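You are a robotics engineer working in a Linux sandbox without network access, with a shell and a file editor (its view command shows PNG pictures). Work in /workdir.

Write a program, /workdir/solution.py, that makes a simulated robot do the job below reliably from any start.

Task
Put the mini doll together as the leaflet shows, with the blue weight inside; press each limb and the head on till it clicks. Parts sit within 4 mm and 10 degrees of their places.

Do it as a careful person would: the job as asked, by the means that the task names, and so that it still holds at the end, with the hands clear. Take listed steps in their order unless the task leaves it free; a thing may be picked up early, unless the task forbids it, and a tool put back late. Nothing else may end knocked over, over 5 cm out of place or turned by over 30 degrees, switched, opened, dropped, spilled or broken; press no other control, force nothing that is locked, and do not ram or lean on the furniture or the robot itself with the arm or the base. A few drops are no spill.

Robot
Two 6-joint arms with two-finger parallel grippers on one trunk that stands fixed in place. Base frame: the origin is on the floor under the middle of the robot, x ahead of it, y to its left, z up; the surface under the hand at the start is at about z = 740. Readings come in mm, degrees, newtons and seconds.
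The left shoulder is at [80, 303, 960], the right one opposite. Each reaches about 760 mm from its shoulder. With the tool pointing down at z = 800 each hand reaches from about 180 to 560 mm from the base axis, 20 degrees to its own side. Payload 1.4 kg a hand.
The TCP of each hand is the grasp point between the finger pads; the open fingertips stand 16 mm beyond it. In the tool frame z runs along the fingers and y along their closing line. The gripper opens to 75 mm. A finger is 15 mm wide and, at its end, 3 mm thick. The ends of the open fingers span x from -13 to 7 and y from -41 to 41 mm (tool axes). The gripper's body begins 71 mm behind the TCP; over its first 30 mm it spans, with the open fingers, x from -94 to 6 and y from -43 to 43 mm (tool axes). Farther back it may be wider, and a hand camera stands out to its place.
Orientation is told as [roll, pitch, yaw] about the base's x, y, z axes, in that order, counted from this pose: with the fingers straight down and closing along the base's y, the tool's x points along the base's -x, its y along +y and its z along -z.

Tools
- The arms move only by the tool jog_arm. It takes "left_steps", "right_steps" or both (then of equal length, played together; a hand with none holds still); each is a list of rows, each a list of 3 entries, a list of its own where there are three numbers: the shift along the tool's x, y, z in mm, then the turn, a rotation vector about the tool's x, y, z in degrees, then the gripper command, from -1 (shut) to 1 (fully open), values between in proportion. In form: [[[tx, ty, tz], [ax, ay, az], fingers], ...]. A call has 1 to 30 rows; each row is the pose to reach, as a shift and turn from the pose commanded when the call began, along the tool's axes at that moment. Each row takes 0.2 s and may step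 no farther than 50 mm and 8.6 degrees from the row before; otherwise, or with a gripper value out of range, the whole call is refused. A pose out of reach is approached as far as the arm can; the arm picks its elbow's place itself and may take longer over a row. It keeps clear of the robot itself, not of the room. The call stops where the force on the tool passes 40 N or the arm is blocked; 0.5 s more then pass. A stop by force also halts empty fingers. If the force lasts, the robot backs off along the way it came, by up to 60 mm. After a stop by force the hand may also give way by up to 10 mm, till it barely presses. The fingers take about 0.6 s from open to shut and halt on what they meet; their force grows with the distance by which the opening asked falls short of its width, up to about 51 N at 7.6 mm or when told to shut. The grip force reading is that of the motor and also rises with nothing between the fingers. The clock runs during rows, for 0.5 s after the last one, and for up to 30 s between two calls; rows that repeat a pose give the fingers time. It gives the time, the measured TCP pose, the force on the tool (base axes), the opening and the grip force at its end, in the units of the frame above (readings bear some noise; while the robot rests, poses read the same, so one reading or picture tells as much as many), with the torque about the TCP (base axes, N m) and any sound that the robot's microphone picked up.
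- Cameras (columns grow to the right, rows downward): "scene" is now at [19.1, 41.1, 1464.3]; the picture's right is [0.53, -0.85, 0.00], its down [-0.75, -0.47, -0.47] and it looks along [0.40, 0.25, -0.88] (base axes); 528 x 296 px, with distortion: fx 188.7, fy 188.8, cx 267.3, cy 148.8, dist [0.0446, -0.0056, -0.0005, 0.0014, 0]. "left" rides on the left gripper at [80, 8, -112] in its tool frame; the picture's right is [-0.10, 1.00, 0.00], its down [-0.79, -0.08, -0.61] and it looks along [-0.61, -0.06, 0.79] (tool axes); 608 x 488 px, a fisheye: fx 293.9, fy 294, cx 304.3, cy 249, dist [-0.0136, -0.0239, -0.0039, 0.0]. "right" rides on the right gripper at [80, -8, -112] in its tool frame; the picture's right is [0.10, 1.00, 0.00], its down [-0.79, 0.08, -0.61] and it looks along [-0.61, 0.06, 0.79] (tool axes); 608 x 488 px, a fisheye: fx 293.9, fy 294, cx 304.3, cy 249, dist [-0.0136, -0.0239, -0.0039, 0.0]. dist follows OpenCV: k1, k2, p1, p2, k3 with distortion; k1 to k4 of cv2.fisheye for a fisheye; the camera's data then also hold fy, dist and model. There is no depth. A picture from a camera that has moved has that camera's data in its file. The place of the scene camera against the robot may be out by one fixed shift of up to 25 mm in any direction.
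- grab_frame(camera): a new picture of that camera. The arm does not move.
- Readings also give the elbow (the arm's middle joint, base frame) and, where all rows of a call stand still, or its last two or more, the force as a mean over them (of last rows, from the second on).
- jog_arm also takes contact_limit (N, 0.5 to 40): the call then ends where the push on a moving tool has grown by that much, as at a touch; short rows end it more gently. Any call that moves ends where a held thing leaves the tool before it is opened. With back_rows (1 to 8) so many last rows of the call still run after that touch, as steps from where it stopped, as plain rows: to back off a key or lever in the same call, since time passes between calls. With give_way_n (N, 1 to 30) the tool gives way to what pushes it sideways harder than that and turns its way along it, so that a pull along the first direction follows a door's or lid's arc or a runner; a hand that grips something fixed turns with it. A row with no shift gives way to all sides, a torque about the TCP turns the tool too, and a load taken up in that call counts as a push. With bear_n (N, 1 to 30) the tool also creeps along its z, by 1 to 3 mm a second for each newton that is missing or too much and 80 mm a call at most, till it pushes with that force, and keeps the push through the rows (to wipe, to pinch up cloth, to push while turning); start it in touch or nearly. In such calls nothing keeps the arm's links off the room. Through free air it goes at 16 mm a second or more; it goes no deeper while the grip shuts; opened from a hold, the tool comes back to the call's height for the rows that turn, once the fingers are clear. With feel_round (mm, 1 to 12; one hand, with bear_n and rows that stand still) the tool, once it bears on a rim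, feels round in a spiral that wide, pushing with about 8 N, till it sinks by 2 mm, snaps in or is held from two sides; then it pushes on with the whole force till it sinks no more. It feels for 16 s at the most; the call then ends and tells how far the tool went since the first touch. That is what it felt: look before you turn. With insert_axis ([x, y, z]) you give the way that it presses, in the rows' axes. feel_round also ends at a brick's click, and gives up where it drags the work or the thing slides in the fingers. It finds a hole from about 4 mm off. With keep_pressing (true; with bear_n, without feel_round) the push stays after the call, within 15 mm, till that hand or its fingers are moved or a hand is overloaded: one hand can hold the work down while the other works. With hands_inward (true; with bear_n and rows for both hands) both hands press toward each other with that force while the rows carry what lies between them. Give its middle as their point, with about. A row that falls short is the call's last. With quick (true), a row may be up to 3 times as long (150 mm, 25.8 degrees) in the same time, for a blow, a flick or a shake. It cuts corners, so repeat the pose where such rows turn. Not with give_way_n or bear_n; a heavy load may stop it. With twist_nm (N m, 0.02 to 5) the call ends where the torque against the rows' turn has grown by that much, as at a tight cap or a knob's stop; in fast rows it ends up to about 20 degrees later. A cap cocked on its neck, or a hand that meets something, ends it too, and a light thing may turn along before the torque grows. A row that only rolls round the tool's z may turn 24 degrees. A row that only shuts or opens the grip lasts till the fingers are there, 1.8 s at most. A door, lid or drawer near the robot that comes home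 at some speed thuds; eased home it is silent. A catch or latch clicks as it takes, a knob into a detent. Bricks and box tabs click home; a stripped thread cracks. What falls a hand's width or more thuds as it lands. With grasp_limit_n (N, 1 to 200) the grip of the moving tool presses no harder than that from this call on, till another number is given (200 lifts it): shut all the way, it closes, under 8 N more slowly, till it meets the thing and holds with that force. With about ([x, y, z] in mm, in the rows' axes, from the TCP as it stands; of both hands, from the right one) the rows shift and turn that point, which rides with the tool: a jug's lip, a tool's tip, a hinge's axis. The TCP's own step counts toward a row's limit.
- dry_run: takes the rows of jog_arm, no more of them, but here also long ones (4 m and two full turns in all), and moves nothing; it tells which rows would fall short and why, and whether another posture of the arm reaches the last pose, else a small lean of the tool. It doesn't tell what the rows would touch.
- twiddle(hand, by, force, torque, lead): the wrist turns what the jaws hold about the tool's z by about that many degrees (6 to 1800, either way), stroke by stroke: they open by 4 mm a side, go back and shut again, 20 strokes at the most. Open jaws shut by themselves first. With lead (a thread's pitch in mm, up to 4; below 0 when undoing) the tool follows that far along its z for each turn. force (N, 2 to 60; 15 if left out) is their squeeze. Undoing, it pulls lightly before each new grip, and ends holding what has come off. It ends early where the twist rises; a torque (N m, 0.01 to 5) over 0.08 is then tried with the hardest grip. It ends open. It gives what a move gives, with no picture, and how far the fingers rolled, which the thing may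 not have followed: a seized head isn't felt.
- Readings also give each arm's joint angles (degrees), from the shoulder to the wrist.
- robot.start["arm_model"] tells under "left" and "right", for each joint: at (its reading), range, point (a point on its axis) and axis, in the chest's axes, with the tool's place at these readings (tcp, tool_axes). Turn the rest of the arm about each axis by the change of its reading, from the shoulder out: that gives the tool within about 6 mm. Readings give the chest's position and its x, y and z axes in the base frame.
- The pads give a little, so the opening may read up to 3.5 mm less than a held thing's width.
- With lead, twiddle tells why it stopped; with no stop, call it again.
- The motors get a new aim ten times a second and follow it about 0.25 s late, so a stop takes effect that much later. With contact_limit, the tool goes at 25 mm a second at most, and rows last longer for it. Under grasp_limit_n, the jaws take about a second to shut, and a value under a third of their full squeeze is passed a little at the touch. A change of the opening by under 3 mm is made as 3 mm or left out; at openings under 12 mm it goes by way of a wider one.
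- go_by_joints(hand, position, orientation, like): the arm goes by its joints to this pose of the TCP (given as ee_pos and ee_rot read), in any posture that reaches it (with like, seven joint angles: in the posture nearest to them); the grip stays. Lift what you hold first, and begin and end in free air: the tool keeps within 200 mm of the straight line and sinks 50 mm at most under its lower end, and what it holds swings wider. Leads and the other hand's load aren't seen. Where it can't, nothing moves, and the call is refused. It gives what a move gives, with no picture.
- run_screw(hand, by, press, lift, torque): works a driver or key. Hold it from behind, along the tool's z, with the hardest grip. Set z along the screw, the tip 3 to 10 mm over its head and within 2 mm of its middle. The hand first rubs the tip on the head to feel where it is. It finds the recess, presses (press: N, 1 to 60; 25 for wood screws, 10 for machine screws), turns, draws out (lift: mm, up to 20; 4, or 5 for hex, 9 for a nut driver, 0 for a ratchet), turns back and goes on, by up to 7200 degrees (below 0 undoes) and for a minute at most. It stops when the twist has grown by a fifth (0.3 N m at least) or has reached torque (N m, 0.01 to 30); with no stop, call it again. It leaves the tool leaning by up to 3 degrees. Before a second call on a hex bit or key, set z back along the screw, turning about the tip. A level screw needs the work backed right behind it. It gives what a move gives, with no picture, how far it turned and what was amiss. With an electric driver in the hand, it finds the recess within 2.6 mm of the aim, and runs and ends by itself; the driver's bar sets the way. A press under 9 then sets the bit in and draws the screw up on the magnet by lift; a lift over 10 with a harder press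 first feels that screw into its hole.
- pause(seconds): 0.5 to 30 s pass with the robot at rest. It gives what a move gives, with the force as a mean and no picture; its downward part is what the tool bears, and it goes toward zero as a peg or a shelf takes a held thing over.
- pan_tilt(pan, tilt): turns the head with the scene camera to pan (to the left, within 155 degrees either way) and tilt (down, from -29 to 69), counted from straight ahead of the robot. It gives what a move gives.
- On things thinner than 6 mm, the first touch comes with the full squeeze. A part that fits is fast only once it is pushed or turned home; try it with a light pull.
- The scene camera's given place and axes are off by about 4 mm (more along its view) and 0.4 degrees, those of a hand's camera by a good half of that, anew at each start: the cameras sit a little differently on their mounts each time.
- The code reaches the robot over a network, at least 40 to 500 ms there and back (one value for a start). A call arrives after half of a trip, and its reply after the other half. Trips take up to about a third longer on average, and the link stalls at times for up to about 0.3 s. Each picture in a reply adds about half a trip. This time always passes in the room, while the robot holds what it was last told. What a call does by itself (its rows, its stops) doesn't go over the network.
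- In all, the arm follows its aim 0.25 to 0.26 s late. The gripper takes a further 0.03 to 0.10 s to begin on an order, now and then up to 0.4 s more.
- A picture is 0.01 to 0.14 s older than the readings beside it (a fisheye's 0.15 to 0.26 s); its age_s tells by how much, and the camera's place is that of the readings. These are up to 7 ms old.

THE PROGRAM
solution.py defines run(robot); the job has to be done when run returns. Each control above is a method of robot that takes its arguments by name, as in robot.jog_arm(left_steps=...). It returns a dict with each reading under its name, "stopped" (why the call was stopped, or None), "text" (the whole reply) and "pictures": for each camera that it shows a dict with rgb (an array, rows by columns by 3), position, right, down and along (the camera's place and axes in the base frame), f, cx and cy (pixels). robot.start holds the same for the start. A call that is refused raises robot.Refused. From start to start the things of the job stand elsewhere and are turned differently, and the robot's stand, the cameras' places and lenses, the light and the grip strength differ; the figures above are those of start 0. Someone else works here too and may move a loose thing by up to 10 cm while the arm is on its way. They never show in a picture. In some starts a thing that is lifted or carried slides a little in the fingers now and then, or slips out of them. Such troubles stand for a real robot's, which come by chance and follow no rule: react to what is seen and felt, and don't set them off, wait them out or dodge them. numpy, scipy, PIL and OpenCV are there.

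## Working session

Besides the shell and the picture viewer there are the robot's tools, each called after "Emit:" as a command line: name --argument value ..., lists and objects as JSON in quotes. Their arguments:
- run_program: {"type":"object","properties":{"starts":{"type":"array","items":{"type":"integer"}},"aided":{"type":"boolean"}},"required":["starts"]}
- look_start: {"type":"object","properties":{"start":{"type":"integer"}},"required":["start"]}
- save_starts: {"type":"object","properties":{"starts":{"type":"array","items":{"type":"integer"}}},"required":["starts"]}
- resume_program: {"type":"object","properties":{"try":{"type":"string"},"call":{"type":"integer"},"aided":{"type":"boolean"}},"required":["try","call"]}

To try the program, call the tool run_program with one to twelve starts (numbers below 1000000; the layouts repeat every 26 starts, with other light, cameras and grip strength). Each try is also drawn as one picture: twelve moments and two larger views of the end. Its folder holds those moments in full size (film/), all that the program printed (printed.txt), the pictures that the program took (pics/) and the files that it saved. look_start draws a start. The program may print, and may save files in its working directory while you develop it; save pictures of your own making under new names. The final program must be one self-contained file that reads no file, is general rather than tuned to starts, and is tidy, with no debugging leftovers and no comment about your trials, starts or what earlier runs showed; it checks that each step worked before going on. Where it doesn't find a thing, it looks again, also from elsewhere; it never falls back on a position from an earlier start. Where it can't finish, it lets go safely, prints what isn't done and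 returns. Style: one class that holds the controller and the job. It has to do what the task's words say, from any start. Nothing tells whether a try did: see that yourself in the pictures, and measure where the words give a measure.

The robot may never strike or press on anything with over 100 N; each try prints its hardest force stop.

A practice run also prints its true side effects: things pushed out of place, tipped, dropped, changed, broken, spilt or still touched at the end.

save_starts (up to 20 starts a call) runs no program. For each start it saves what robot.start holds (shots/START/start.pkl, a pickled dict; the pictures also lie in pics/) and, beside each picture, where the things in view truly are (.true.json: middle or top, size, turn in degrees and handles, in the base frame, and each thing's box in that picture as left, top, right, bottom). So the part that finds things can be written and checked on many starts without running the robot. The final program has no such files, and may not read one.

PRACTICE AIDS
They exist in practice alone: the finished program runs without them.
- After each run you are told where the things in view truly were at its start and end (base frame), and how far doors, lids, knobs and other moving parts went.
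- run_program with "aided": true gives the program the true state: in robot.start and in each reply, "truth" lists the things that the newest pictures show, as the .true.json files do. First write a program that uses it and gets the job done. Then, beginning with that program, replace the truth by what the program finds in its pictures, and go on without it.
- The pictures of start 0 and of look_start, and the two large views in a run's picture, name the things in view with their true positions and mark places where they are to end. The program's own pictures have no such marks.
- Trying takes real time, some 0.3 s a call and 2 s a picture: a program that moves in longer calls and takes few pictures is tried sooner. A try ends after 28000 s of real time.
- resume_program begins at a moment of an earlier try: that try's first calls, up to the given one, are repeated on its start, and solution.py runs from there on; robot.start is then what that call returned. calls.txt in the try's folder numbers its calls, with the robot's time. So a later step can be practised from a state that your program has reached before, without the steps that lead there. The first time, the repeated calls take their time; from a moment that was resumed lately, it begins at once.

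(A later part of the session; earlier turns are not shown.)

```bash
cd /workdir; ls; wc -l src/*; cat build.sh resume.sh; cat src/a_geometry.py src/b_models.py
```

```text
build.sh
dbg
dev
old
pics
resume.sh
runs
shots
solution.py
src
start0
tmp
   213 src/a_geometry.py
   202 src/b_models.py
   299 src/c_vision.py
   167 src/d_plan.py
    37 src/e12.py
    74 src/e9.py
   473 src/k_core.py
   196 src/l_room.py
   240 src/m_plan.py
   239 src/n_skills.py
    76 src/o_run.py
   120 src/x_dev.py
    12 src/x_e.py
     3 src/z_blob.py
  2351 total
#!/bin/sh
cd /workdir/src; cat [a-w]_*.py "$@" > ../solution.py
#!/bin/sh
# resume.sh RUN STATE files...
r=$(ls -d runs/$1* | head -1); f=$(find $r -name "$2.pkl" | head -1); shift; shift
python3 -c "import base64,zlib;print('\nimport base64,zlib\nBLOB=zlib.decompress(base64.b64decode(%r))'%base64.b64encode(zlib.compress(open('$f','rb').read())).decode())" > src/z_blob.py
./build.sh x_dev.py z_blob.py "$@"
"""Puts the mini doll together: weight, legs, arms, head and soother.

Millimetres, degrees and newtons throughout. A pose is a 4 x 4 matrix, a twist
is a shift followed by a rotation vector.
"""
from types import SimpleNamespace

import cv2
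import numpy as np
from scipy import ndimage
from scipy.interpolate import PchipInterpolator
from scipy.spatial import ConvexHull

RAD = np.pi / 180
TABLE = 740.0
UP = np.array([0.0, 0.0, 1.0])


class Record(SimpleNamespace):
    """Plain data that equals only itself."""
    __eq__, __ne__, __hash__ = object.__eq__, object.__ne__, object.__hash__


# ------------------------------------------------------------------ geometry

def norm(v):
    return np.linalg.norm(v, axis=-1)


def unit(v):
    return np.asarray(v, float) / (norm(v)[..., None] + 1e-12)


def wrap(angle):
    return (angle + 180) % 360 - 180


def azimuth(v):
    return np.arctan2(v[..., 1], v[..., 0]) / RAD


def turn(axis, angle):
    """Pose(s) of a rotation about the x (0), y (1) or z (2) axis."""
    angle = np.asarray(angle, float) * RAD
    i, j = (axis + 1) % 3, (axis + 2) % 3
    m = np.zeros(angle.shape + (4, 4))
    m[..., axis, axis] = m[..., 3, 3] = 1
    m[..., i, i] = m[..., j, j] = np.cos(angle)
    m[..., j, i] = np.sin(angle)
    m[..., i, j] = -np.sin(angle)
    return m


def shift(*p):
    """Pose(s) of a shift, given as one vector or as x, y, z."""
    p = np.asarray(p[0], float) if len(p) == 1 else np.stack(np.broadcast_arrays(*p), -1)
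    m = np.zeros(p.shape[:-1] + (4, 4)) + np.eye(4)
    m[..., :3, 3] = p
    return m


def raised(m, height):
    return shift(0, 0, height) @ m


def inverse(m):
    return np.linalg.inv(m)


def apply(m, p):
    return np.asarray(p, float) @ np.swapaxes(m[..., :3, :3], -1, -2) + (
        m[..., None, :3, 3] if np.ndim(p) > 1 else m[..., :3, 3])


def moved_balls(m, balls):
    """Balls, as rows of x, y, z and radius, at the pose(s) m."""
    centres = apply(m, balls[..., :3])
    return np.concatenate([centres, np.broadcast_to(balls[..., 3:], centres.shape[:-1] + (1,))], -1)


def pose_of(twist):
    m = shift(twist[:3])
    m[:3, :3] = cv2.Rodrigues(np.asarray(twist[3:], float) * RAD)[0]
    return m


def twist_of(m):
    return np.r_[m[:3, 3], cv2.Rodrigues(m[:3, :3].copy())[0].ravel() / RAD]


def about(centre, twist):
    """Pose that shifts a point and turns about it."""
    return shift(centre) @ pose_of(twist) @ shift(-np.asarray(centre))


def twist_about(centre, m):
    return twist_of(shift(-np.asarray(centre)) @ m @ shift(centre))


def adjoint(m):
    """Takes twists from the frame m to the frame in which m is given."""
    a = np.zeros((6, 6))
    a[:3, :3] = a[3:, 3:] = m[:3, :3]
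    a[:3, 3:] = np.cross(m[:3, 3], m[:3, :3].T).T * RAD
    return a


def between(a, b, n):
    """n poses on the straight way from a to b, ending at b."""
    step = twist_of(inverse(a) @ b)
    return np.array([a @ pose_of(step * k / n) for k in range(1, n + 1)])


# ------------------------------------------------------------------ the arms

SIDE = {"left": 1, "right": -1}
OTHER = {"left": "right", "right": "left"}
DOWN = np.diag([-1.0, 1.0, -1.0, 1.0])
JOINT_LOW = np.array([-148, -88, 33, -88, 2, -118.0])
JOINT_HIGH = np.array([173, 118, 175, 88, 178, 118.0])
STIFFNESS = np.array([80, 80, 80, 10, 10, 10.0]) * RAD     # N m per degree
DEAD_BAND = np.array([0.25, 0.5, 0.45, 0.35, 0.42, 0.33])     # lag of a joint by friction
WRIST_TO_TCP = np.array([44, 0, 166.3])
LEVER = np.array([4.19, 0, -0.3])     # the readings make up by so many mm for a degree of error in the wrist's pitch
OPEN = 75.0
FINGERS, HAND = 44, 69                                     # so many balls cover the fingers, and the whole hand
STAND = np.array([[-300, -428, 800], [165, 428, 872.0]])   # the plate that carries the arms


def tool_pose(point, tilt, heading):
    """Fingers down, tilted towards the heading, closing level across it."""
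    return shift(point) @ turn(2, heading) @ turn(1, -np.asarray(tilt)) @ DOWN


def links(hand, q):
    """Frames of the six joints and of the tool."""
    s, q = SIDE[hand], np.moveaxis(np.asarray(q, float), -1, 0)
    frames = [shift(60, 300 * s, 960) @ turn(2, -s * q[0])]
    for step in (shift(20, 0, 0) @ turn(1, q[1]), shift(0, 0, 264) @ turn(1, q[2] - 90),
                 shift(245, 0, 60) @ turn(1, q[3] - 90),
                 shift(0, 0, -74) @ turn(0, s * (q[4] - 90)), turn(2, s * q[5]),
                 DOWN @ shift(WRIST_TO_TCP)):
        frames.append(frames[-1] @ step)
    return frames


def forward(hand, q):
    return links(hand, q)[-1]


def joint_twists(hand, q):
    """Twist about the base's origin of a degree of each joint, as columns."""
    s = SIDE[hand]
    frames = links(hand, q)
    axes = np.array([f[:3, i] * sign for f, i, sign in
                     zip(frames, (2, 1, 1, 1, 0, 2), (-s, 1, 1, 1, s, s))])
    points = np.array([f[:3, 3] for f in frames[:6]])
    return np.hstack([np.cross(points, axes) * RAD, axes]).T


def backward(hand, tool):
    """Joint angles for the tool pose(s); out of reach, the elbow comes out below its limit."""
    s = SIDE[hand]
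    wrist = apply(tool, -WRIST_TO_TCP) - [60, 300 * s, 960]
    swing = azimuth(wrist)
    r = turn(2, -swing) @ tool @ DOWN
    pitch = np.arctan2(r[..., 0, 2], r[..., 2, 2])
    x = np.hypot(wrist[..., 0], wrist[..., 1]) + 74 * np.sin(pitch) - 20
    z = wrist[..., 2] + 74 * np.cos(pitch)
    upper, lower = 264, np.hypot(245, 60)
    bend = np.arccos(np.clip((x * x + z * z - upper ** 2 - lower ** 2) / (2 * upper * lower), -1, 1))
    q2 = (np.arctan2(x, z) - np.arctan2(lower * np.sin(bend), upper + lower * np.cos(bend))) / RAD
    q3 = (bend + np.arctan2(60, 245)) / RAD
    return np.stack([-s * swing, q2, q3, wrap(pitch / RAD - q2 - q3 + 180),
                     90 - s * np.arcsin(np.clip(r[..., 1, 2], -1, 1)) / RAD,
                     s * np.arctan2(r[..., 1, 0], r[..., 1, 1]) / RAD], -1)


def joint_margin(q):
    return np.minimum(q - JOINT_LOW, JOINT_HIGH - q).min(-1)


def hand_balls(opening):
    """Balls (x, y, z, radius) in the tool frame that cover the hand; the fingers come first."""
    finger = [(4, 1.5, 12.5, 3.6), (3, 2, 7, 4.2), (-2, 2, 7, 4.2), (2.5, 2.5, 0, 4.8), (-6, 2.5, 0, 5.5),
              (2, 3, -9, 5.5), (-6, 3, -9, 6), (-14, 3, -9, 6), (1, 4.5, -20, 7), (-11, 4.5, -20, 7.5),
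              (-22, 4, -20, 7), (-1, 7, -33, 9), (-17, 7, -33, 10), (-33, 6, -33, 9), (-3, 11, -50, 12),
              (-24, 11, -50, 13), (-46, 9, -48, 11), (-66, 9, -56, 10), (-86, 9, -62, 10),
              (-4, 11, -65, 11), (-26, 11, -65, 12), (-48, 11, -65, 12)]
    balls = [(x, s * (y + opening / 2), z, r) for s in (1, -1) for x, y, z, r in finger]
    balls += [(x, y, -80, 16) for x in (-8, -32, -56, -80) for y in (-32, -11, 11, 32)]
    balls += [(-44, 0, z, 33) for z in (-105, -135, -165)] + [(-85, 0, -103, 24)]
    balls += [(83, 0, -116, 22), (58, 0, -122, 11), (38, 0, -124, 11), (16, 0, -126, 12), (-4, 0, -128, 12)]
    return np.array(balls, float)


def arm_balls(hand, q):
    """Balls that cover the upper arm and the forearm."""
    joints = np.stack([frame[..., :3, 3] for frame in links(hand, q)[1:5]], -2)
    blend = np.array([np.interp(np.r_[0:2.01:0.25, 3], range(4), row) for row in np.eye(4)]).T
    centres = blend @ joints
    return np.concatenate([centres, np.full(centres.shape[:-1] + (1,), 42.0)], -1)


def hand_hulls(opening):
    """Planes of the convex pieces of the hand that can hide things, in the tool frame."""
    pieces = [[(x, y, z) for x in (-94, 8) for y in (-50, 50) for z in (-57, -95)],
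              [(x, y, z) for x in (-80, -12) for y in (-32, 32) for z in (-95, -230)],
              [(x, y, z) for x in (-20, 72) for y in (-10, 10) for z in (-115, -135)]]
    edge = [(8.5, 17.5, 4), (-2, 17.5, 4), (8.5, -10, 9), (8.5, -57, 25), (-68, -57, 22)]
    for s in (1, -1):
        pieces.append([(x, s * (opening / 2 + y), z) for x, z, thick in edge for y in (-1, thick)])
    return [ConvexHull(p).equations for p in pieces]


# ------------------------------------------------------- shapes of the parts
# The torso, head, weight and soother stand on their origin, with x to the doll's
# front. A limb has its origin in the mouth of its socket, x away from the torso.

SKIN, WHITE, HAIR, BLUE, TEAL, HOLE, DULL = range(1, 8)
VOXEL = 0.7


def smooth(rows, n):
    k = np.arange(len(rows))
    return PchipInterpolator(k, np.asarray(rows, float))(np.linspace(0, k[-1], n * k[-1] + 1))


def loft(centres, u, v, n):
    """Closed grid of points through rings with these centres and half axes."""
    a = np.arange(n)[:, None] * 2 * np.pi / n
    grid = centres[:, None] + (1 + (np.pi / n) ** 2 / 3) * (np.cos(a) * u[:, None] + np.sin(a) * v[:, None])
    ends = [centres[i] + (grid[i] - centres[i]) * 0.01 for i in (0, -1)]
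    return np.concatenate([ends[0][None], grid, ends[1][None]])


def lathe(rows, n):
    """Rings about z from rows of z, half x[, half y[, centre x]]."""
    rows = np.asarray(rows, float).T
    zero = 0 * rows[0]
    return loft(np.c_[rows[3] if len(rows) > 3 else zero, zero, rows[0]],
                np.c_[rows[1], zero, zero], np.c_[zero, rows[min(2, len(rows) - 1)], zero], n)


def egg(centre, radii, n=20):
    a = np.linspace(0.12, np.pi - 0.12, n // 2 + 1)
    return lathe(np.c_[-np.cos(a), np.sin(a)], n) * radii + centre


def stud(seat, radius):
    """A flat boss with its white peg."""
    rows = [(-10, radius), (-5, radius), (-2.5, radius), (-0.6, radius), (0, radius - 0.6),
            (0, 4.62), (2.4, 4.6), (4.8, 4.6), (7.1, 3.3)]
    return apply(seat @ turn(1, 90), lathe(rows, 28)), [SKIN] * 6 + [WHITE] * 4


HIP = {s: shift(24.55, 15.8 * s, 14.8) @ turn(2, 22.25 * s) for s in (1, -1)}
SHOULDER = {s: shift(2.94, 28.15 * s, 67.9) @ turn(2, 76.64 * s) for s in (1, -1)}


def torso_shape():
    nappy = smooth([(2, 22.83, 25.82), (9.9, 24.13, 27.95), (17.9, 24.79, 28.53),
                    (26.8, 25.75, 29.13), (35.68, 24.98, 28.96)], 3)
    chest = smooth([(35.98, 24.73, 28.31), (44.7, 24.11, 28.04), (55.6, 23.45, 27.19),
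                    (66.5, 22.52, 26.55), (74.5, 21.98, 24.87), (80.4, 21.29, 22.99),
                    (85.4, 18.1, 18.48), (88.4, 16.29, 16.03)], 3)
    neck = [(91.4, 13.73, 13.73), (94.3, 13.73, 13.73), (95.3, 12.22, 12.22), (95.3, 11.13, 11.13)]
    body = lathe(np.vstack([nappy, chest, neck]), 72)
    colours = [WHITE] * (len(nappy) + 1) + [SKIN] * (len(chest) + 3) + [HOLE]
    return ([(body, colours)] + [stud(seat, 12.24) for seat in HIP.values()]
            + [stud(seat, 10.26) for seat in SHOULDER.values()])


def leg_shape():
    rows = smooth([(0, 13.50, 13.62, 0), (6.90, 13.74, 13.82, 0), (14.71, 13.92, 13.83, -0.11),
                   (23.56, 13.63, 13.64, -0.14), (32.41, 12.20, 12.36, -0.80), (41.27, 11.16, 11.18, -2.11),
                   (49.19, 10.59, 10.64, -3), (57, 9.27, 9.35, -3.87), (64.91, 8.02, 8.02, -4.92),
                   (72.84, 7.09, 7.32, -5.84)], 4)
    shank = apply(turn(1, 90) @ turn(2, 180), lathe(np.vstack([(0, 4.80, 4.80, 0), rows]), 40))
    return [(shank, [HOLE] + [SKIN] * (len(rows) + 1)),
            (egg((74.51, 0, 3.28), (6.06, 8.77, 16.96), 56), SKIN),
            (egg((75.12, 0, 15.89), (2.97, 8.42, 3.89), 28), SKIN)]


def arm_shape(side):
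    rows = smooth([(0, 0, 0, 10.65, 10.68, 0), (7.25, 0, 0, 10.73, 10.82, 0),
                   (14.49, -0.09, 0.04, 10.97, 10.87, 2), (21.74, 0.67, 0.07, 10.52, 10.46, 12),
                   (29.2, 3.01, 0.11, 10.12, 9.94, 40), (29.61, 6.16, 0.24, 9.83, 9.68, 68),
                   (32.79, 18.63, 0.59, 8.42, 8.25, 78), (35.37, 27.95, 0.86, 7.46, 7.16, 80),
                   (36.46, 36.23, 1.29, 6.94, 6.67, 80), (36.36, 41.49, 1.44, 7.05, 8.04, 80)], 4)
    rows = np.vstack([(0, 0, 0, 4.8, 4.8, 0), rows])
    bend, zero = rows[:, 5] * RAD, 0 * rows[:, 0]
    limb = loft(rows[:, :3], np.c_[-np.sin(bend), np.cos(bend), zero] * rows[:, 3:4],
                np.c_[zero, zero, rows[:, 4]], 36)
    pieces = [(limb, [HOLE] + [SKIN] * len(rows)),
              (egg((36.41, 41.98, 1.39), (7.03, 8.98, 7.89)), SKIN),
              (egg((36.15, 48.15, 1.68), (5.22, 2.28, 9.05)), SKIN),
              (egg((31.09, 44.75, 2.11), (3.77, 2.57, 5.21)), SKIN)]
    return [(grid * [1, -side, 1], colour) for grid, colour in pieces]


def head_shape():
    ball = egg((0, 0, 0), (1, 1, 1), 72)
    x, y, z = np.moveaxis(ball, 2, 0)
    bulge = -0.16 * x * z - 0.55 * z * (1 - z * z) - 0.08 * x * y * y + 0.6 * z * y * y
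    skull = ball * ((29.93, 27.18, 30.61) + bulge[..., None]) + (1.12, 0, 36.43)
    pieces = [(lathe(np.c_[[0, 4, 8, 12, 17], np.linspace(17.72, 18.6, 5)], 48), SKIN), (skull, HAIR),
              (egg((9.14, 0, 22.37), (20.44, 22.37, 20.6), 48), SKIN),
              (egg((17.79, 0, 10.72), (6.76, 8.56, 8.96), 24), SKIN),
              (egg((28.52, 0, 27.36), (5.27, 4.53, 3.39), 16), SKIN),
              (egg((32.08, 0, 17.85), (2.96, 4.81, 2.63), 16), SKIN)]
    for s in (1, -1):
        pieces += [(egg((16.36, 10.66 * s, 21.24), (11.3, 10.26, 11.69), 24), SKIN),
                   (egg((0, 27 * s, 29.83), (4.78, 3.17, 7.06), 24), SKIN)]
    return pieces


def weight_shape():
    return [(lathe([(0, 9.4)] + [(z, 10.35) for z in np.linspace(1, 79.9, 21)] + [(80.9, 9.4)], 36), BLUE)]


def soother_shape():
    rows = [(0, 9.9), (0.6, 10.5), (2.3, 10.5), (2.9, 9.9), (3.1, 5.8), (8, 5.8), (13.6, 5.7), (15, 4.3)]
    return [(lathe(rows, 48), [DULL] * 2 + [TEAL] * 7)]


def mesh_edges(grid, colours):
    """Per edge: middle, the normals and colours of its two faces, length, way across it."""
    beside = np.roll(grid, -1, 1)
    normal = unit(np.cross(beside[1:] - grid[:-1], grid[1:] - beside[:-1]))
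    centre = (grid[1:] + grid[:-1] + beside[1:] + beside[:-1]) / 4
    normal *= np.sign(((centre - centre.mean((0, 1))) * normal).sum())
    along = [(grid[1:] + grid[:-1]) / 2, np.roll(normal, 1, 1), normal, colours, colours,
             norm(grid[1:] - grid[:-1]), centre - np.roll(centre, 1, 1)]
    around = [(grid + beside)[1:-1] / 2, normal[:-1], normal[1:], colours[:-1], colours[1:],
              norm(beside - grid)[1:-1], centre[1:] - centre[:-1]]
    return [np.concatenate([x.reshape(-1, *x.shape[2:]) for x in pair]) for pair in zip(along, around)]


def fill_voxels(model, grid, colours):
    points, labels = [], []
    closed = np.concatenate([grid, grid[:, :1]], 1)
    for a, b, colour in zip(closed, closed[1:], colours[:, 0]):
        band = np.linspace(a, b, int(norm(b - a).max() / VOXEL * 2) + 2)
        steps = int(norm(np.diff(band, axis=1)).max() / VOXEL * 2) + 2
        points.append(np.linspace(band[:, :-1], band[:, 1:], steps).reshape(-1, 3))
        labels.append(np.full(len(points[-1]), colour))
    index = ((np.concatenate(points) - model.corner) / VOXEL).astype(int)
    low, high = index.min(0) - 1, index.max(0) + 2
    piece = np.zeros(high - low, np.uint8)
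    piece[tuple((index - low).T)] = np.concatenate(labels)
    piece[ndimage.binary_fill_holes(piece > 0) & (piece == 0)] = np.bincount(colours.ravel()).argmax()
    room = model.voxels[tuple(map(slice, low, high))]
    room[room == 0] = piece[room == 0]


def build_model(pieces, balls):
    """Edges for the outline, voxels for what a part hides, balls for keeping clear of it."""
    pieces = [(grid, np.broadcast_to(np.reshape(colour, (-1, 1)), (len(grid) - 1, grid.shape[1])))
              for grid, colour in pieces]
    columns = [np.concatenate(c) for c in zip(*[mesh_edges(*piece) for piece in pieces])]
    model = Record(**dict(zip(("point", "normal1", "normal2", "colour1", "colour2", "length", "across"), columns)))
    low, high = model.point.min(0), model.point.max(0)
    model.middle, model.corner = (low + high) / 2, low - 3
    model.radius = norm(model.point - model.middle).max() + 1
    model.voxels = np.zeros(np.ceil((high - low + 6) / VOXEL).astype(int), np.uint8)
    for piece in pieces:
        fill_voxels(model, *piece)
    model.balls = np.array(balls, float)
    solid = model.voxels > 0
    shell = np.random.default_rng(0).permutation(np.argwhere(solid & ~ndimage.binary_erosion(solid)))[:3500]
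    model.cloud, model.cloud_colour = model.corner + VOXEL * (shell + 0.5), model.voxels[tuple(shell.T)]
    model.cloud_normal = -unit(np.stack(np.gradient(ndimage.gaussian_filter(solid * 1.0, 1.5)), -1)[tuple(shell.T)])
    model.hull = model.point[ConvexHull(model.point).vertices]
    model.colour = {BLUE: BLUE, TEAL: TEAL}.get(model.colour1[-1], SKIN)
    return model


def build_models():
    pegs = [(*apply(seat, (2, 0, 0)), 6) for seat in (*HIP.values(), *SHOULDER.values())]
    models = {
        "torso": build_model(torso_shape(), [(0, y, z, r) for y in (-4, 4) for z, r in
                                             ((14, 25), (30, 26), (50, 24), (68, 22))] + [(0, 0, 85, 16)] + pegs),
        "leg": build_model(leg_shape(), [(6, 0, 0, 14), (21, 0, 0, 14), (36, 0, -1, 12), (49, 0, -3, 11),
                                         (61, 0, -4, 9), (73, 0, -4, 9), (74, 0, 11, 9)]),
        "head": build_model(head_shape(), [(1, 0, 36, 31), (0, 0, 8, 19), (16, 0, 20, 19)]),
        "weight": build_model(weight_shape(), [(0, 0, z, 11.5) for z in np.linspace(7, 74, 6)]),
        "soother": build_model(soother_shape(), [(0, 0, 2, 10), (0, 0, 10, 5.5)])}
    head = models["head"]
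    head.cloud_colour[head.cloud @ [-0.62, 0, 0.78] < 24] = SKIN
    for name, s in SIDE.items():
        models[name + " arm"] = build_model(arm_shape(s), [
            (5, 0, 0, 11), (16, 0, 0, 11), (28, -3 * s, 0, 10.5), (32, -16 * s, 0, 9),
            (35, -29 * s, 1, 8), (36, -42 * s, 1, 9)])
    return models


ROUND = ("weight", "soother")
REST = {"torso": np.eye(4), "head": np.eye(4), "weight": np.eye(4), "soother": np.eye(4), "leg": shift(0, 0, 13.6),
        **{name + " arm": shift(0, 0, 12.4) @ turn(1, 3.5) @ turn(0, 3.4 * s) for name, s in SIDE.items()}}


def ways_to_lie(kind, model, any_way):
    """Poses on a floor at z = 0, turned all round: as the part usually lies, or in any way."""
    if not any_way:
        return turn(2, np.arange(0, 360, 360 if kind in ROUND else 10)) @ REST[kind]
    if kind in ROUND:
        tilted = turn(1, [0, 90] if kind == "weight" else [0, 113, 180])
    elif kind[-3:] in ("leg", "arm"):
        tilted = np.vstack([turn(0, np.arange(0, 360, 30)), turn(1, [-90])])
    else:
        tilted = np.array([turn(1, tilt) @ turn(2, spin) for tilt in (0, 45, 90, 135, 180)
                           for spin in range(0, 360, 30 if tilt % 180 else 360)])
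    tilted = shift(0, 0, -apply(tilted, model.hull)[..., 2].min(1)) @ tilted
    return (turn(2, np.arange(0, 360, 15))[:, None] @ tilted).reshape(-1, 4, 4)
```

```bash
cd /workdir; cat src/c_vision.py
```

```text
# -------------------------------------------------------------------- vision

FOCAL = 294.0      # misfits are counted in pixels of a hand camera
GRID = 56          # a patch is compared with a part on so many cells squared
CELLS = np.stack(np.divmod(np.arange(GRID * GRID), GRID), 1)


def soft(x):
    return 1 / (1 + np.exp(-np.clip(x, -30, 30)))


def table_colour(rgb):
    """Median colour of the green table top, or None where too little of it shows."""
    small = cv2.blur(rgb, (5, 5))[::3, ::3].astype(float)
    green = (small[..., 1] > 1.05 * small[..., [0, 2]].max(2)) & (small[..., 1] > 50)
    if green.sum() < 500:
        return None
    return np.median(small[green] / small[green][:, 1:2], 0) * np.median(small[green][:, 1])


def camera_pose(picture):
    z = unit(picture["along"])
    x = unit(np.cross(picture["down"], z))
    pose = shift(picture["position"])
    pose[:3, :3] = np.c_[x, np.cross(z, x), z]
    return pose


def make_view(picture, table):
    """Lens data and, for each colour of the parts, how much each pixel looks like it."""
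    view = Record(focal=np.array([picture["f"], picture["fy"]]), centre=np.array([picture["cx"], picture["cy"]]),
                  lens=[*picture["dist"][3::-1], 1], rgb=picture["rgb"])
    image = (picture["rgb"] * (np.array([0.84, 1, 0.84]) * table[1] / table)).astype(np.float32)
    r, g, b = cv2.split(image)
    view.tone = cv2.merge([0.12 * (r + g + b), r - g, 0.5 * (g - b)])
    r, g, b = cv2.split(cv2.GaussianBlur(image, (0, 0), 0.7))
    red, blue = np.log((r + 4) / (g + 4)), np.log((b + 4) / (g + 4))
    light = (r + g + b) / np.float32(2.68 * table[1])
    skin = np.maximum(soft((red - 0.27) / 0.04) * soft((-blue - 0.14) / 0.05),
                      soft((red - 0.4 * blue - 0.19) / 0.04) * soft((1 - light) / 0.1) * soft((-blue - 0.05) / 0.05))
    grey = soft((0.2 - red) / 0.04) * soft((red + 0.095) / 0.02) * soft((blue + 0.28) / 0.05)
    view.like = {
        SKIN: skin, HAIR: skin,
        WHITE: grey * soft((light - 0.45) / 0.08) * soft((0.12 - blue) / 0.04),
        BLUE: soft((blue - 0.5 * red - 0.07) / 0.025) * soft((blue + 0.03) / 0.025),
        TEAL: soft((0.6 * blue - red - 0.2) / 0.03) * soft((0.08 - blue) / 0.03),
        HOLE: np.clip(0.3 - 0.9 * np.log(light + 0.02), 0, 3) * soft((red - 0.1) / 0.05)}
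    view.green = (soft((-red - 0.06) / 0.025) * soft((-blue - 0.04) / 0.03) * soft((red + 0.36) / 0.03)
                  * soft((light - 0.13) / 0.03))
    view.ground = np.maximum(view.green, soft((red - 0.05) / 0.015) * soft((blue - 0.01) / 0.02))
    shade = np.log(image[..., 0] + 10)
    view.rough = np.minimum(np.abs(shade - cv2.medianBlur(shade, 3)), 0.08)
    view.dark = grey * soft((0.62 - light) / 0.06)
    view.black = grey * soft((0.42 - light) / 0.05)
    return view


def project(view, p):
    """Pixels of points in the camera frame."""
    r = norm(p[..., :2])[..., None] + 1e-9
    t = np.arctan2(r, p[..., 2:])
    return view.centre + view.focal * p[..., :2] / r * np.where(t < 1.45, t * np.polyval(view.lens, t * t), 9)


def rays_of(view, uv):
    """Unit rays in the camera frame through these pixels."""
    xy = (uv - view.centre) / view.focal
    t = r = norm(xy)[..., None] + 1e-9
    for _ in range(6):
        t = r / np.polyval(view.lens, t * t)
    return np.concatenate([xy / r * np.sin(t), np.cos(t)], -1)


def in_picture(view, uv, border=1):
    inside = ((uv > border) & (uv < np.array(view.green.shape[::-1]) - 1 - border)).all(-1)
    return inside & (norm(uv - view.centre) < 301 - border)


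def sample(image, uv):
    if uv.ndim == 2:
        return sample(image, uv[:, None])[:, 0]
    uv = uv.astype(np.float32)
    return cv2.remap(image, uv[..., 0], uv[..., 1], cv2.INTER_LINEAR)


def cast_on_model(model, pose, rays):
    """Distance and colour of what the camera's rays first hit of a part."""
    eye, rays = inverse(pose)[:3, 3], rays @ pose[:3, :3]
    distance, colour = np.full(len(rays), np.inf), np.zeros(len(rays), np.uint8)
    middle = rays @ (model.middle - eye)
    near = np.flatnonzero(norm(model.middle - eye) ** 2 - middle ** 2 < model.radius ** 2)
    if len(near):
        t = middle[near, None] + np.arange(-model.radius, model.radius, 1.2)
        index = ((eye - model.corner + t[..., None] * rays[near, None]) / VOXEL).astype(int)
        index = np.clip(index, 0, np.array(model.voxels.shape) - 1)
        hits = model.voxels[index[..., 0], index[..., 1], index[..., 2]] * (t > 0)
        first = np.arange(len(near)), (hits > 0).argmax(1)
        colour[near] = hits[first]
        distance[near] = np.where(hits[first] > 0, t[first], np.inf)
    return distance, colour


def cast_on_hulls(hulls, rays):
    """Distance at which the camera's rays first enter one of these convex bodies."""
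    distance = np.full(len(rays), np.inf)
    for planes in hulls:
        slope = rays @ planes[:, :3].T + 1e-12
        t = -planes[:, 3] / slope
        enter, leave = np.where(slope < 0, t, -np.inf).max(1), np.where(slope > 0, t, np.inf).min(1)
        distance = np.where((enter < leave) & (enter > 0), np.minimum(distance, enter), distance)
    return distance


def doubled(point, outward, length, colour):
    """Which outline points have another edge just outside them, closer than the voxels can tell."""
    sight, depth = unit(point), norm(point)[:, None]
    out, along = (depth * way @ sight.T for way in (outward, np.cross(outward, sight)))
    return ((out > 0.15) & (out < 1.6) & (np.abs(along) < 0.6 * length) & (outward @ outward.T > 0.8)
            & (colour[:, None] == colour)).any(1)


def outline(view, model, pose, around):
    """The points of a part's outline and markings that should show at this pose."""
    sight = model.point - inverse(pose)[:3, 3]
    facing1, facing2 = (sight * model.normal1).sum(1), (sight * model.normal2).sum(1)
    marking = (model.colour1 != model.colour2) & (facing1 < 0) & (facing2 < 0)
    k = np.flatnonzero(((facing1 * facing2 < 0) | marking) & (model.length > 0.15))
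    facing1, facing2, marking, sight = facing1[k], facing2[k], marking[k], unit(sight[k])
    colour1, colour2, across = model.colour1[k], model.colour2[k], model.across[k]

    tangent = unit(np.cross(across, model.normal1[k] + model.normal2[k]))
    sideways = np.cross(tangent, sight)
    sideways *= np.sign((sideways * across).sum(1) * np.where((colour1 == WHITE) | (colour2 == HOLE), -1, 1))[:, None]
    outward = np.abs(facing2)[:, None] * model.normal1[k] + np.abs(facing1)[:, None] * model.normal2[k]
    outward = unit(np.where(marking[:, None], sideways, outward))
    hole = (colour1 == HOLE) | (colour2 == HOLE)
    colour = np.where(marking, np.where(hole, HOLE, SKIN), np.where(facing1 < 0, colour1, colour2))
    length = model.length[k] * np.abs((tangent * np.cross(outward, sight)).sum(1))

    point, outward = apply(pose, model.point[k]), outward @ pose[:3, :3].T
    depth, rays = norm(point), unit(point + 1.3 * outward)
    distance, behind = np.full(len(k), np.inf), np.zeros(len(k), int)
    for other, place in [(model, pose)] + around.parts + [(m, pose @ p) for m, p in around.riders]:
        d, c = cast_on_model(other, place, rays)
        behind, distance = np.where(d < distance, c, behind), np.minimum(distance, d)
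    alike = (behind == colour) | (np.isin(behind, (SKIN, HAIR, HOLE)) & np.isin(colour, (SKIN, HAIR)))
    swap = (colour == WHITE) & (behind == SKIN)
    colour, behind = np.where(swap, SKIN, colour), np.where(swap, WHITE, behind)
    outward[swap] *= -1
    frontal = -np.maximum(facing1, facing2) / depth > 0.25
    shows = np.where(marking, (distance > depth - 5) & ((behind == WHITE) | hole) & frontal,
                     (distance > depth - 1.5) & ~alike)
    shows &= (cast_on_hulls(around.hulls, rays) > depth) & in_picture(view, project(view, point), 6)
    shows[shows] = ~doubled(point[shows], outward[shows], length[shows], colour[shows])
    shows &= colour != DULL
    by_hand = cast_on_hulls([planes - [0, 0, 0, 5] for planes in around.hulls], rays[shows]) < depth[shows] + 8
    return Record(local=model.point[k][shows], point=point[shows], outward=outward[shows], colour=colour[shows],
                  behind=behind[shows], length=np.minimum(length * FOCAL / depth, 4)[shows], by_hand=by_hand)


def find_edges(view, line, reach):
    """Seeks the edge within so many pixels of each outline point; notes its plane and how sure it is."""
    sight = unit(line.point)
    steps = np.arange(-reach - 5, reach + 5.01, 0.5)
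    uv = project(view, sight[:, None] + steps[:, None] * line.outward[:, None] / FOCAL)
    like = np.zeros(uv.shape[:2], np.float32)
    for colour in np.unique(line.colour):
        like[line.colour == colour] = sample(view.like[colour], uv[line.colour == colour])
    tone, inside = sample(view.tone, uv), in_picture(view, uv)
    rows, j = np.arange(len(sight)), np.arange(8, len(steps) - 8)

    def mean(values, first, last):
        return sum(values[:, j + t] for t in range(first, last + 1)) / (last - first + 1)

    change = mean(tone, -4, -2) - mean(tone, 2, 4)
    within = mean(like, -6, -3)
    score = np.maximum(np.clip(within - mean(like, 3, 6), 0, 1) * norm(change) / (norm(change) + 10),
                       np.clip(within, 0, 1) * 0.5 * soft((norm(change) - 9) / 2)) * inside[:, j - 8] * inside[:, j + 8]
    best = (score * np.exp(-0.5 * (steps[j] / (reach + 1)) ** 2)).argmax(1)
    slope = np.einsum("ijk,ik->ij", tone[:, :-2] - tone[:, 2:], unit(change[rows, best]))
    window = j[best, None] + np.arange(-3, 4)
    window = window[rows, slope[rows[:, None], window - 1].argmax(1), None] + np.arange(-3, 4)
    slope = slope[rows[:, None], window - 1]
    slope = np.clip(slope - 0.4 * slope.max(1, keepdims=True), 0, None) + 1e-9
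    line.offset = (slope * steps[window]).sum(1) / slope.sum(1)
    line.plane = line.outward - line.offset[:, None] / FOCAL * sight
    finger = np.where((line.behind == WHITE)[:, None], sample(view.black, uv), sample(view.dark, uv))
    line.clear = 1 - line.by_hand * mean(finger, 3, 8)[rows, best]
    line.sure = np.clip((score[rows, best] * line.clear - 0.15) / 0.3, 0, 1)


def fit_part(view, model, expected, spread, around, start=None, reaches=(8, 5, 3, 2, 2)):
    """Pose in the camera frame at which a part's outline lies on the picture's edges.

    Twists are taken about the part's middle. Besides the pose, the result holds what
    the picture alone says there (information, gradient) and the share that matches.
    """
    pose = expected if start is None else start
    prior = np.linalg.inv(spread)
    anchor = apply(expected, model.middle)
    for reach in reaches:
        line = outline(view, model, pose, around)
        if len(line.point) < 8:
            return Record(pose=pose, match=0.0, shown=0.0, matched=0.0, oddness=0.0)
        find_edges(view, line, reach)
        scale = max(0.4, reach / 4)
        for power in (1, 1.5, 1.5, None):
            point, middle = apply(pose, line.local), apply(pose, model.middle)
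            slope = FOCAL / norm(point)[:, None] * line.plane
            misfit = (slope * point).sum(1)
            slope = np.c_[slope, np.cross(point - middle, slope) * RAD]
            weight = line.sure * line.length / (1 + (misfit / scale) ** 2) ** (power or 1.5)
            weight /= 6 * scale ** 2 * (1 + (150 / norm(point)) ** 2)
            information, gradient = slope.T @ (slope * weight[:, None]), slope.T @ (weight * misfit)
            away = twist_about(anchor, pose @ inverse(expected))
            if power:
                pose = about(middle, -np.linalg.solve(information + prior, gradient + prior @ away)) @ pose
    shown = (line.length * np.maximum(line.clear, 0.3)).sum()
    matched = (line.sure * line.length * np.exp(-misfit ** 2 / (2 + (120 / norm(point)) ** 2))).sum()
    return Record(pose=pose, information=information, gradient=gradient, shown=shown, matched=matched,
                  match=matched / (shown + 1e-9), oddness=away @ prior @ away)


def patches(view, colour, taken):
    """The free patches of a colour that the table mostly surrounds, each sampled on a grid about its centre."""
    labels = ndimage.label((view.like[colour] > 0.5) & ~taken)[0]
    whites = ndimage.label(ndimage.binary_opening((view.like[WHITE] > 0.5) & ~taken, np.ones((3, 3))))[0]
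    for k in np.flatnonzero(np.bincount(labels.ravel())[1:] > (200 if colour == SKIN else 50)) + 1:
        own = labels == k
        away, size = cv2.distanceTransform((~own).astype(np.uint8), cv2.DIST_L2, 3), np.sqrt(own.sum())
        if view.ground[(away > 2) & (away < 6)].mean() < 0.4:
            continue
        white = np.isin(whites, np.setdiff1d(whites[away < 0.3 * size], whites[away > 0.8 * size]))
        own |= np.isin(labels, np.setdiff1d(labels[ndimage.binary_dilation(white, iterations=2)],
                                            labels[away > 0.8 * size]))
        own = ndimage.binary_fill_holes(own | white) & ~white
        if own.sum() < 40:
            continue
        patch = Record(cell=size / 16, centre=np.argwhere(own).mean(0)[::-1])
        uv = patch.centre + patch.cell * (CELLS + 0.5 - GRID / 2)
        own, white, patch.rough = (sample(cv2.GaussianBlur(x.astype(np.float32), (0, 0), 0.5 * patch.cell), uv)
                                   for x in (own, white, view.rough))
        cover = np.minimum(3, 1 / (own + white + 1e-6))
        patch.own, patch.white, patch.inner = own * cover, white * cover, own > 0.98
        yield patch


def likeness(view, model, poses, patch):
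    """How well the part at these poses looks like the patch, and how far in pixels it is off centre."""
    points = apply(poses, model.cloud)
    index = np.clip((project(view, points) - patch.centre) / patch.cell + GRID / 2, 0, GRID - 1).astype(int)
    facing = (points * (model.cloud_normal @ np.swapaxes(poses[:, :3, :3], 1, 2))).sum(2) < 0
    index = (index[..., 0] * GRID + index[..., 1]) * facing
    order, rows = np.argsort(-norm(points), 1), np.arange(len(poses))[:, None]
    drawn = np.zeros((len(poses), GRID * GRID), np.uint8)
    drawn[rows, index[rows, order]] = model.cloud_colour[order]
    drawn[:, 0] = 0
    white = drawn == WHITE
    own = (drawn > 0) & ~white
    both = (drawn > 0) @ (patch.own + patch.white) + own @ patch.own + white @ patch.white
    score = both / ((drawn > 0).sum(1) + patch.own.sum() + patch.white.sum())
    if patch.inner.sum() > 20:
        rough, hair = patch.rough[patch.inner], drawn[:, patch.inner] == HAIR
        score += 0.04 * unit(hair - hair.mean(1, keepdims=True)) @ unit(rough - rough.mean())
    return score, patch.cell * (patch.own @ CELLS / patch.own.sum() - own @ CELLS / (own.sum(1)[:, None] + 1e-9))


def guess_poses(view, camera, model, ways, patch):
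    """Poses in the camera frame at which a part that lies on the table in these ways covers the patch."""
    middles, uv = apply(ways, model.middle), np.tile(patch.centre, (len(ways), 1))
    for _ in range(2):
        rays = rays_of(view, uv) @ camera[:3, :3].T
        reach = (TABLE + middles[:, 2:] - camera[2, 3]) / np.minimum(rays[:, 2:], -0.1)
        poses = inverse(camera) @ shift(camera[:3, 3] + reach * rays - middles) @ ways
        score, miss = likeness(view, model, poses, patch)
        uv = uv + miss
    return poses, score


def identify(view, camera, model, ways, patch, around, tries):
    """The best fit of a part to the patch, if it lies in one of these ways."""
    poses, scores = guess_poses(view, camera, model, ways, patch)
    best = Record(merit=0.0)
    for _ in range(tries):
        k = scores.argmax()
        if scores[k] < 0.72:
            break
        middle, up = apply(poses[k], model.middle), camera[2, :3]
        spread = np.diag([3.0] * 3 + [4.0] * 3) ** 2
        spread[:3, :3] += 0.06 ** 2 * np.outer(middle, middle)
        spread[3:, 3:] += 10 ** 2 * np.outer(up, up)
        fit = fit_part(view, model, poses[k], spread, around, reaches=(6, 4, 3, 2))
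        fit.likeness = likeness(view, model, fit.pose[None], patch)[0][0]
        fit.merit = fit.likeness + 0.4 * (fit.match - 1) - 0.004 * fit.oddness
        best = fit if fit.merit > best.merit else best
        scores[(poses[:, :3, :3] * poses[k, :3, :3]).sum((1, 2)) > 2.7] = 0
    return best
```

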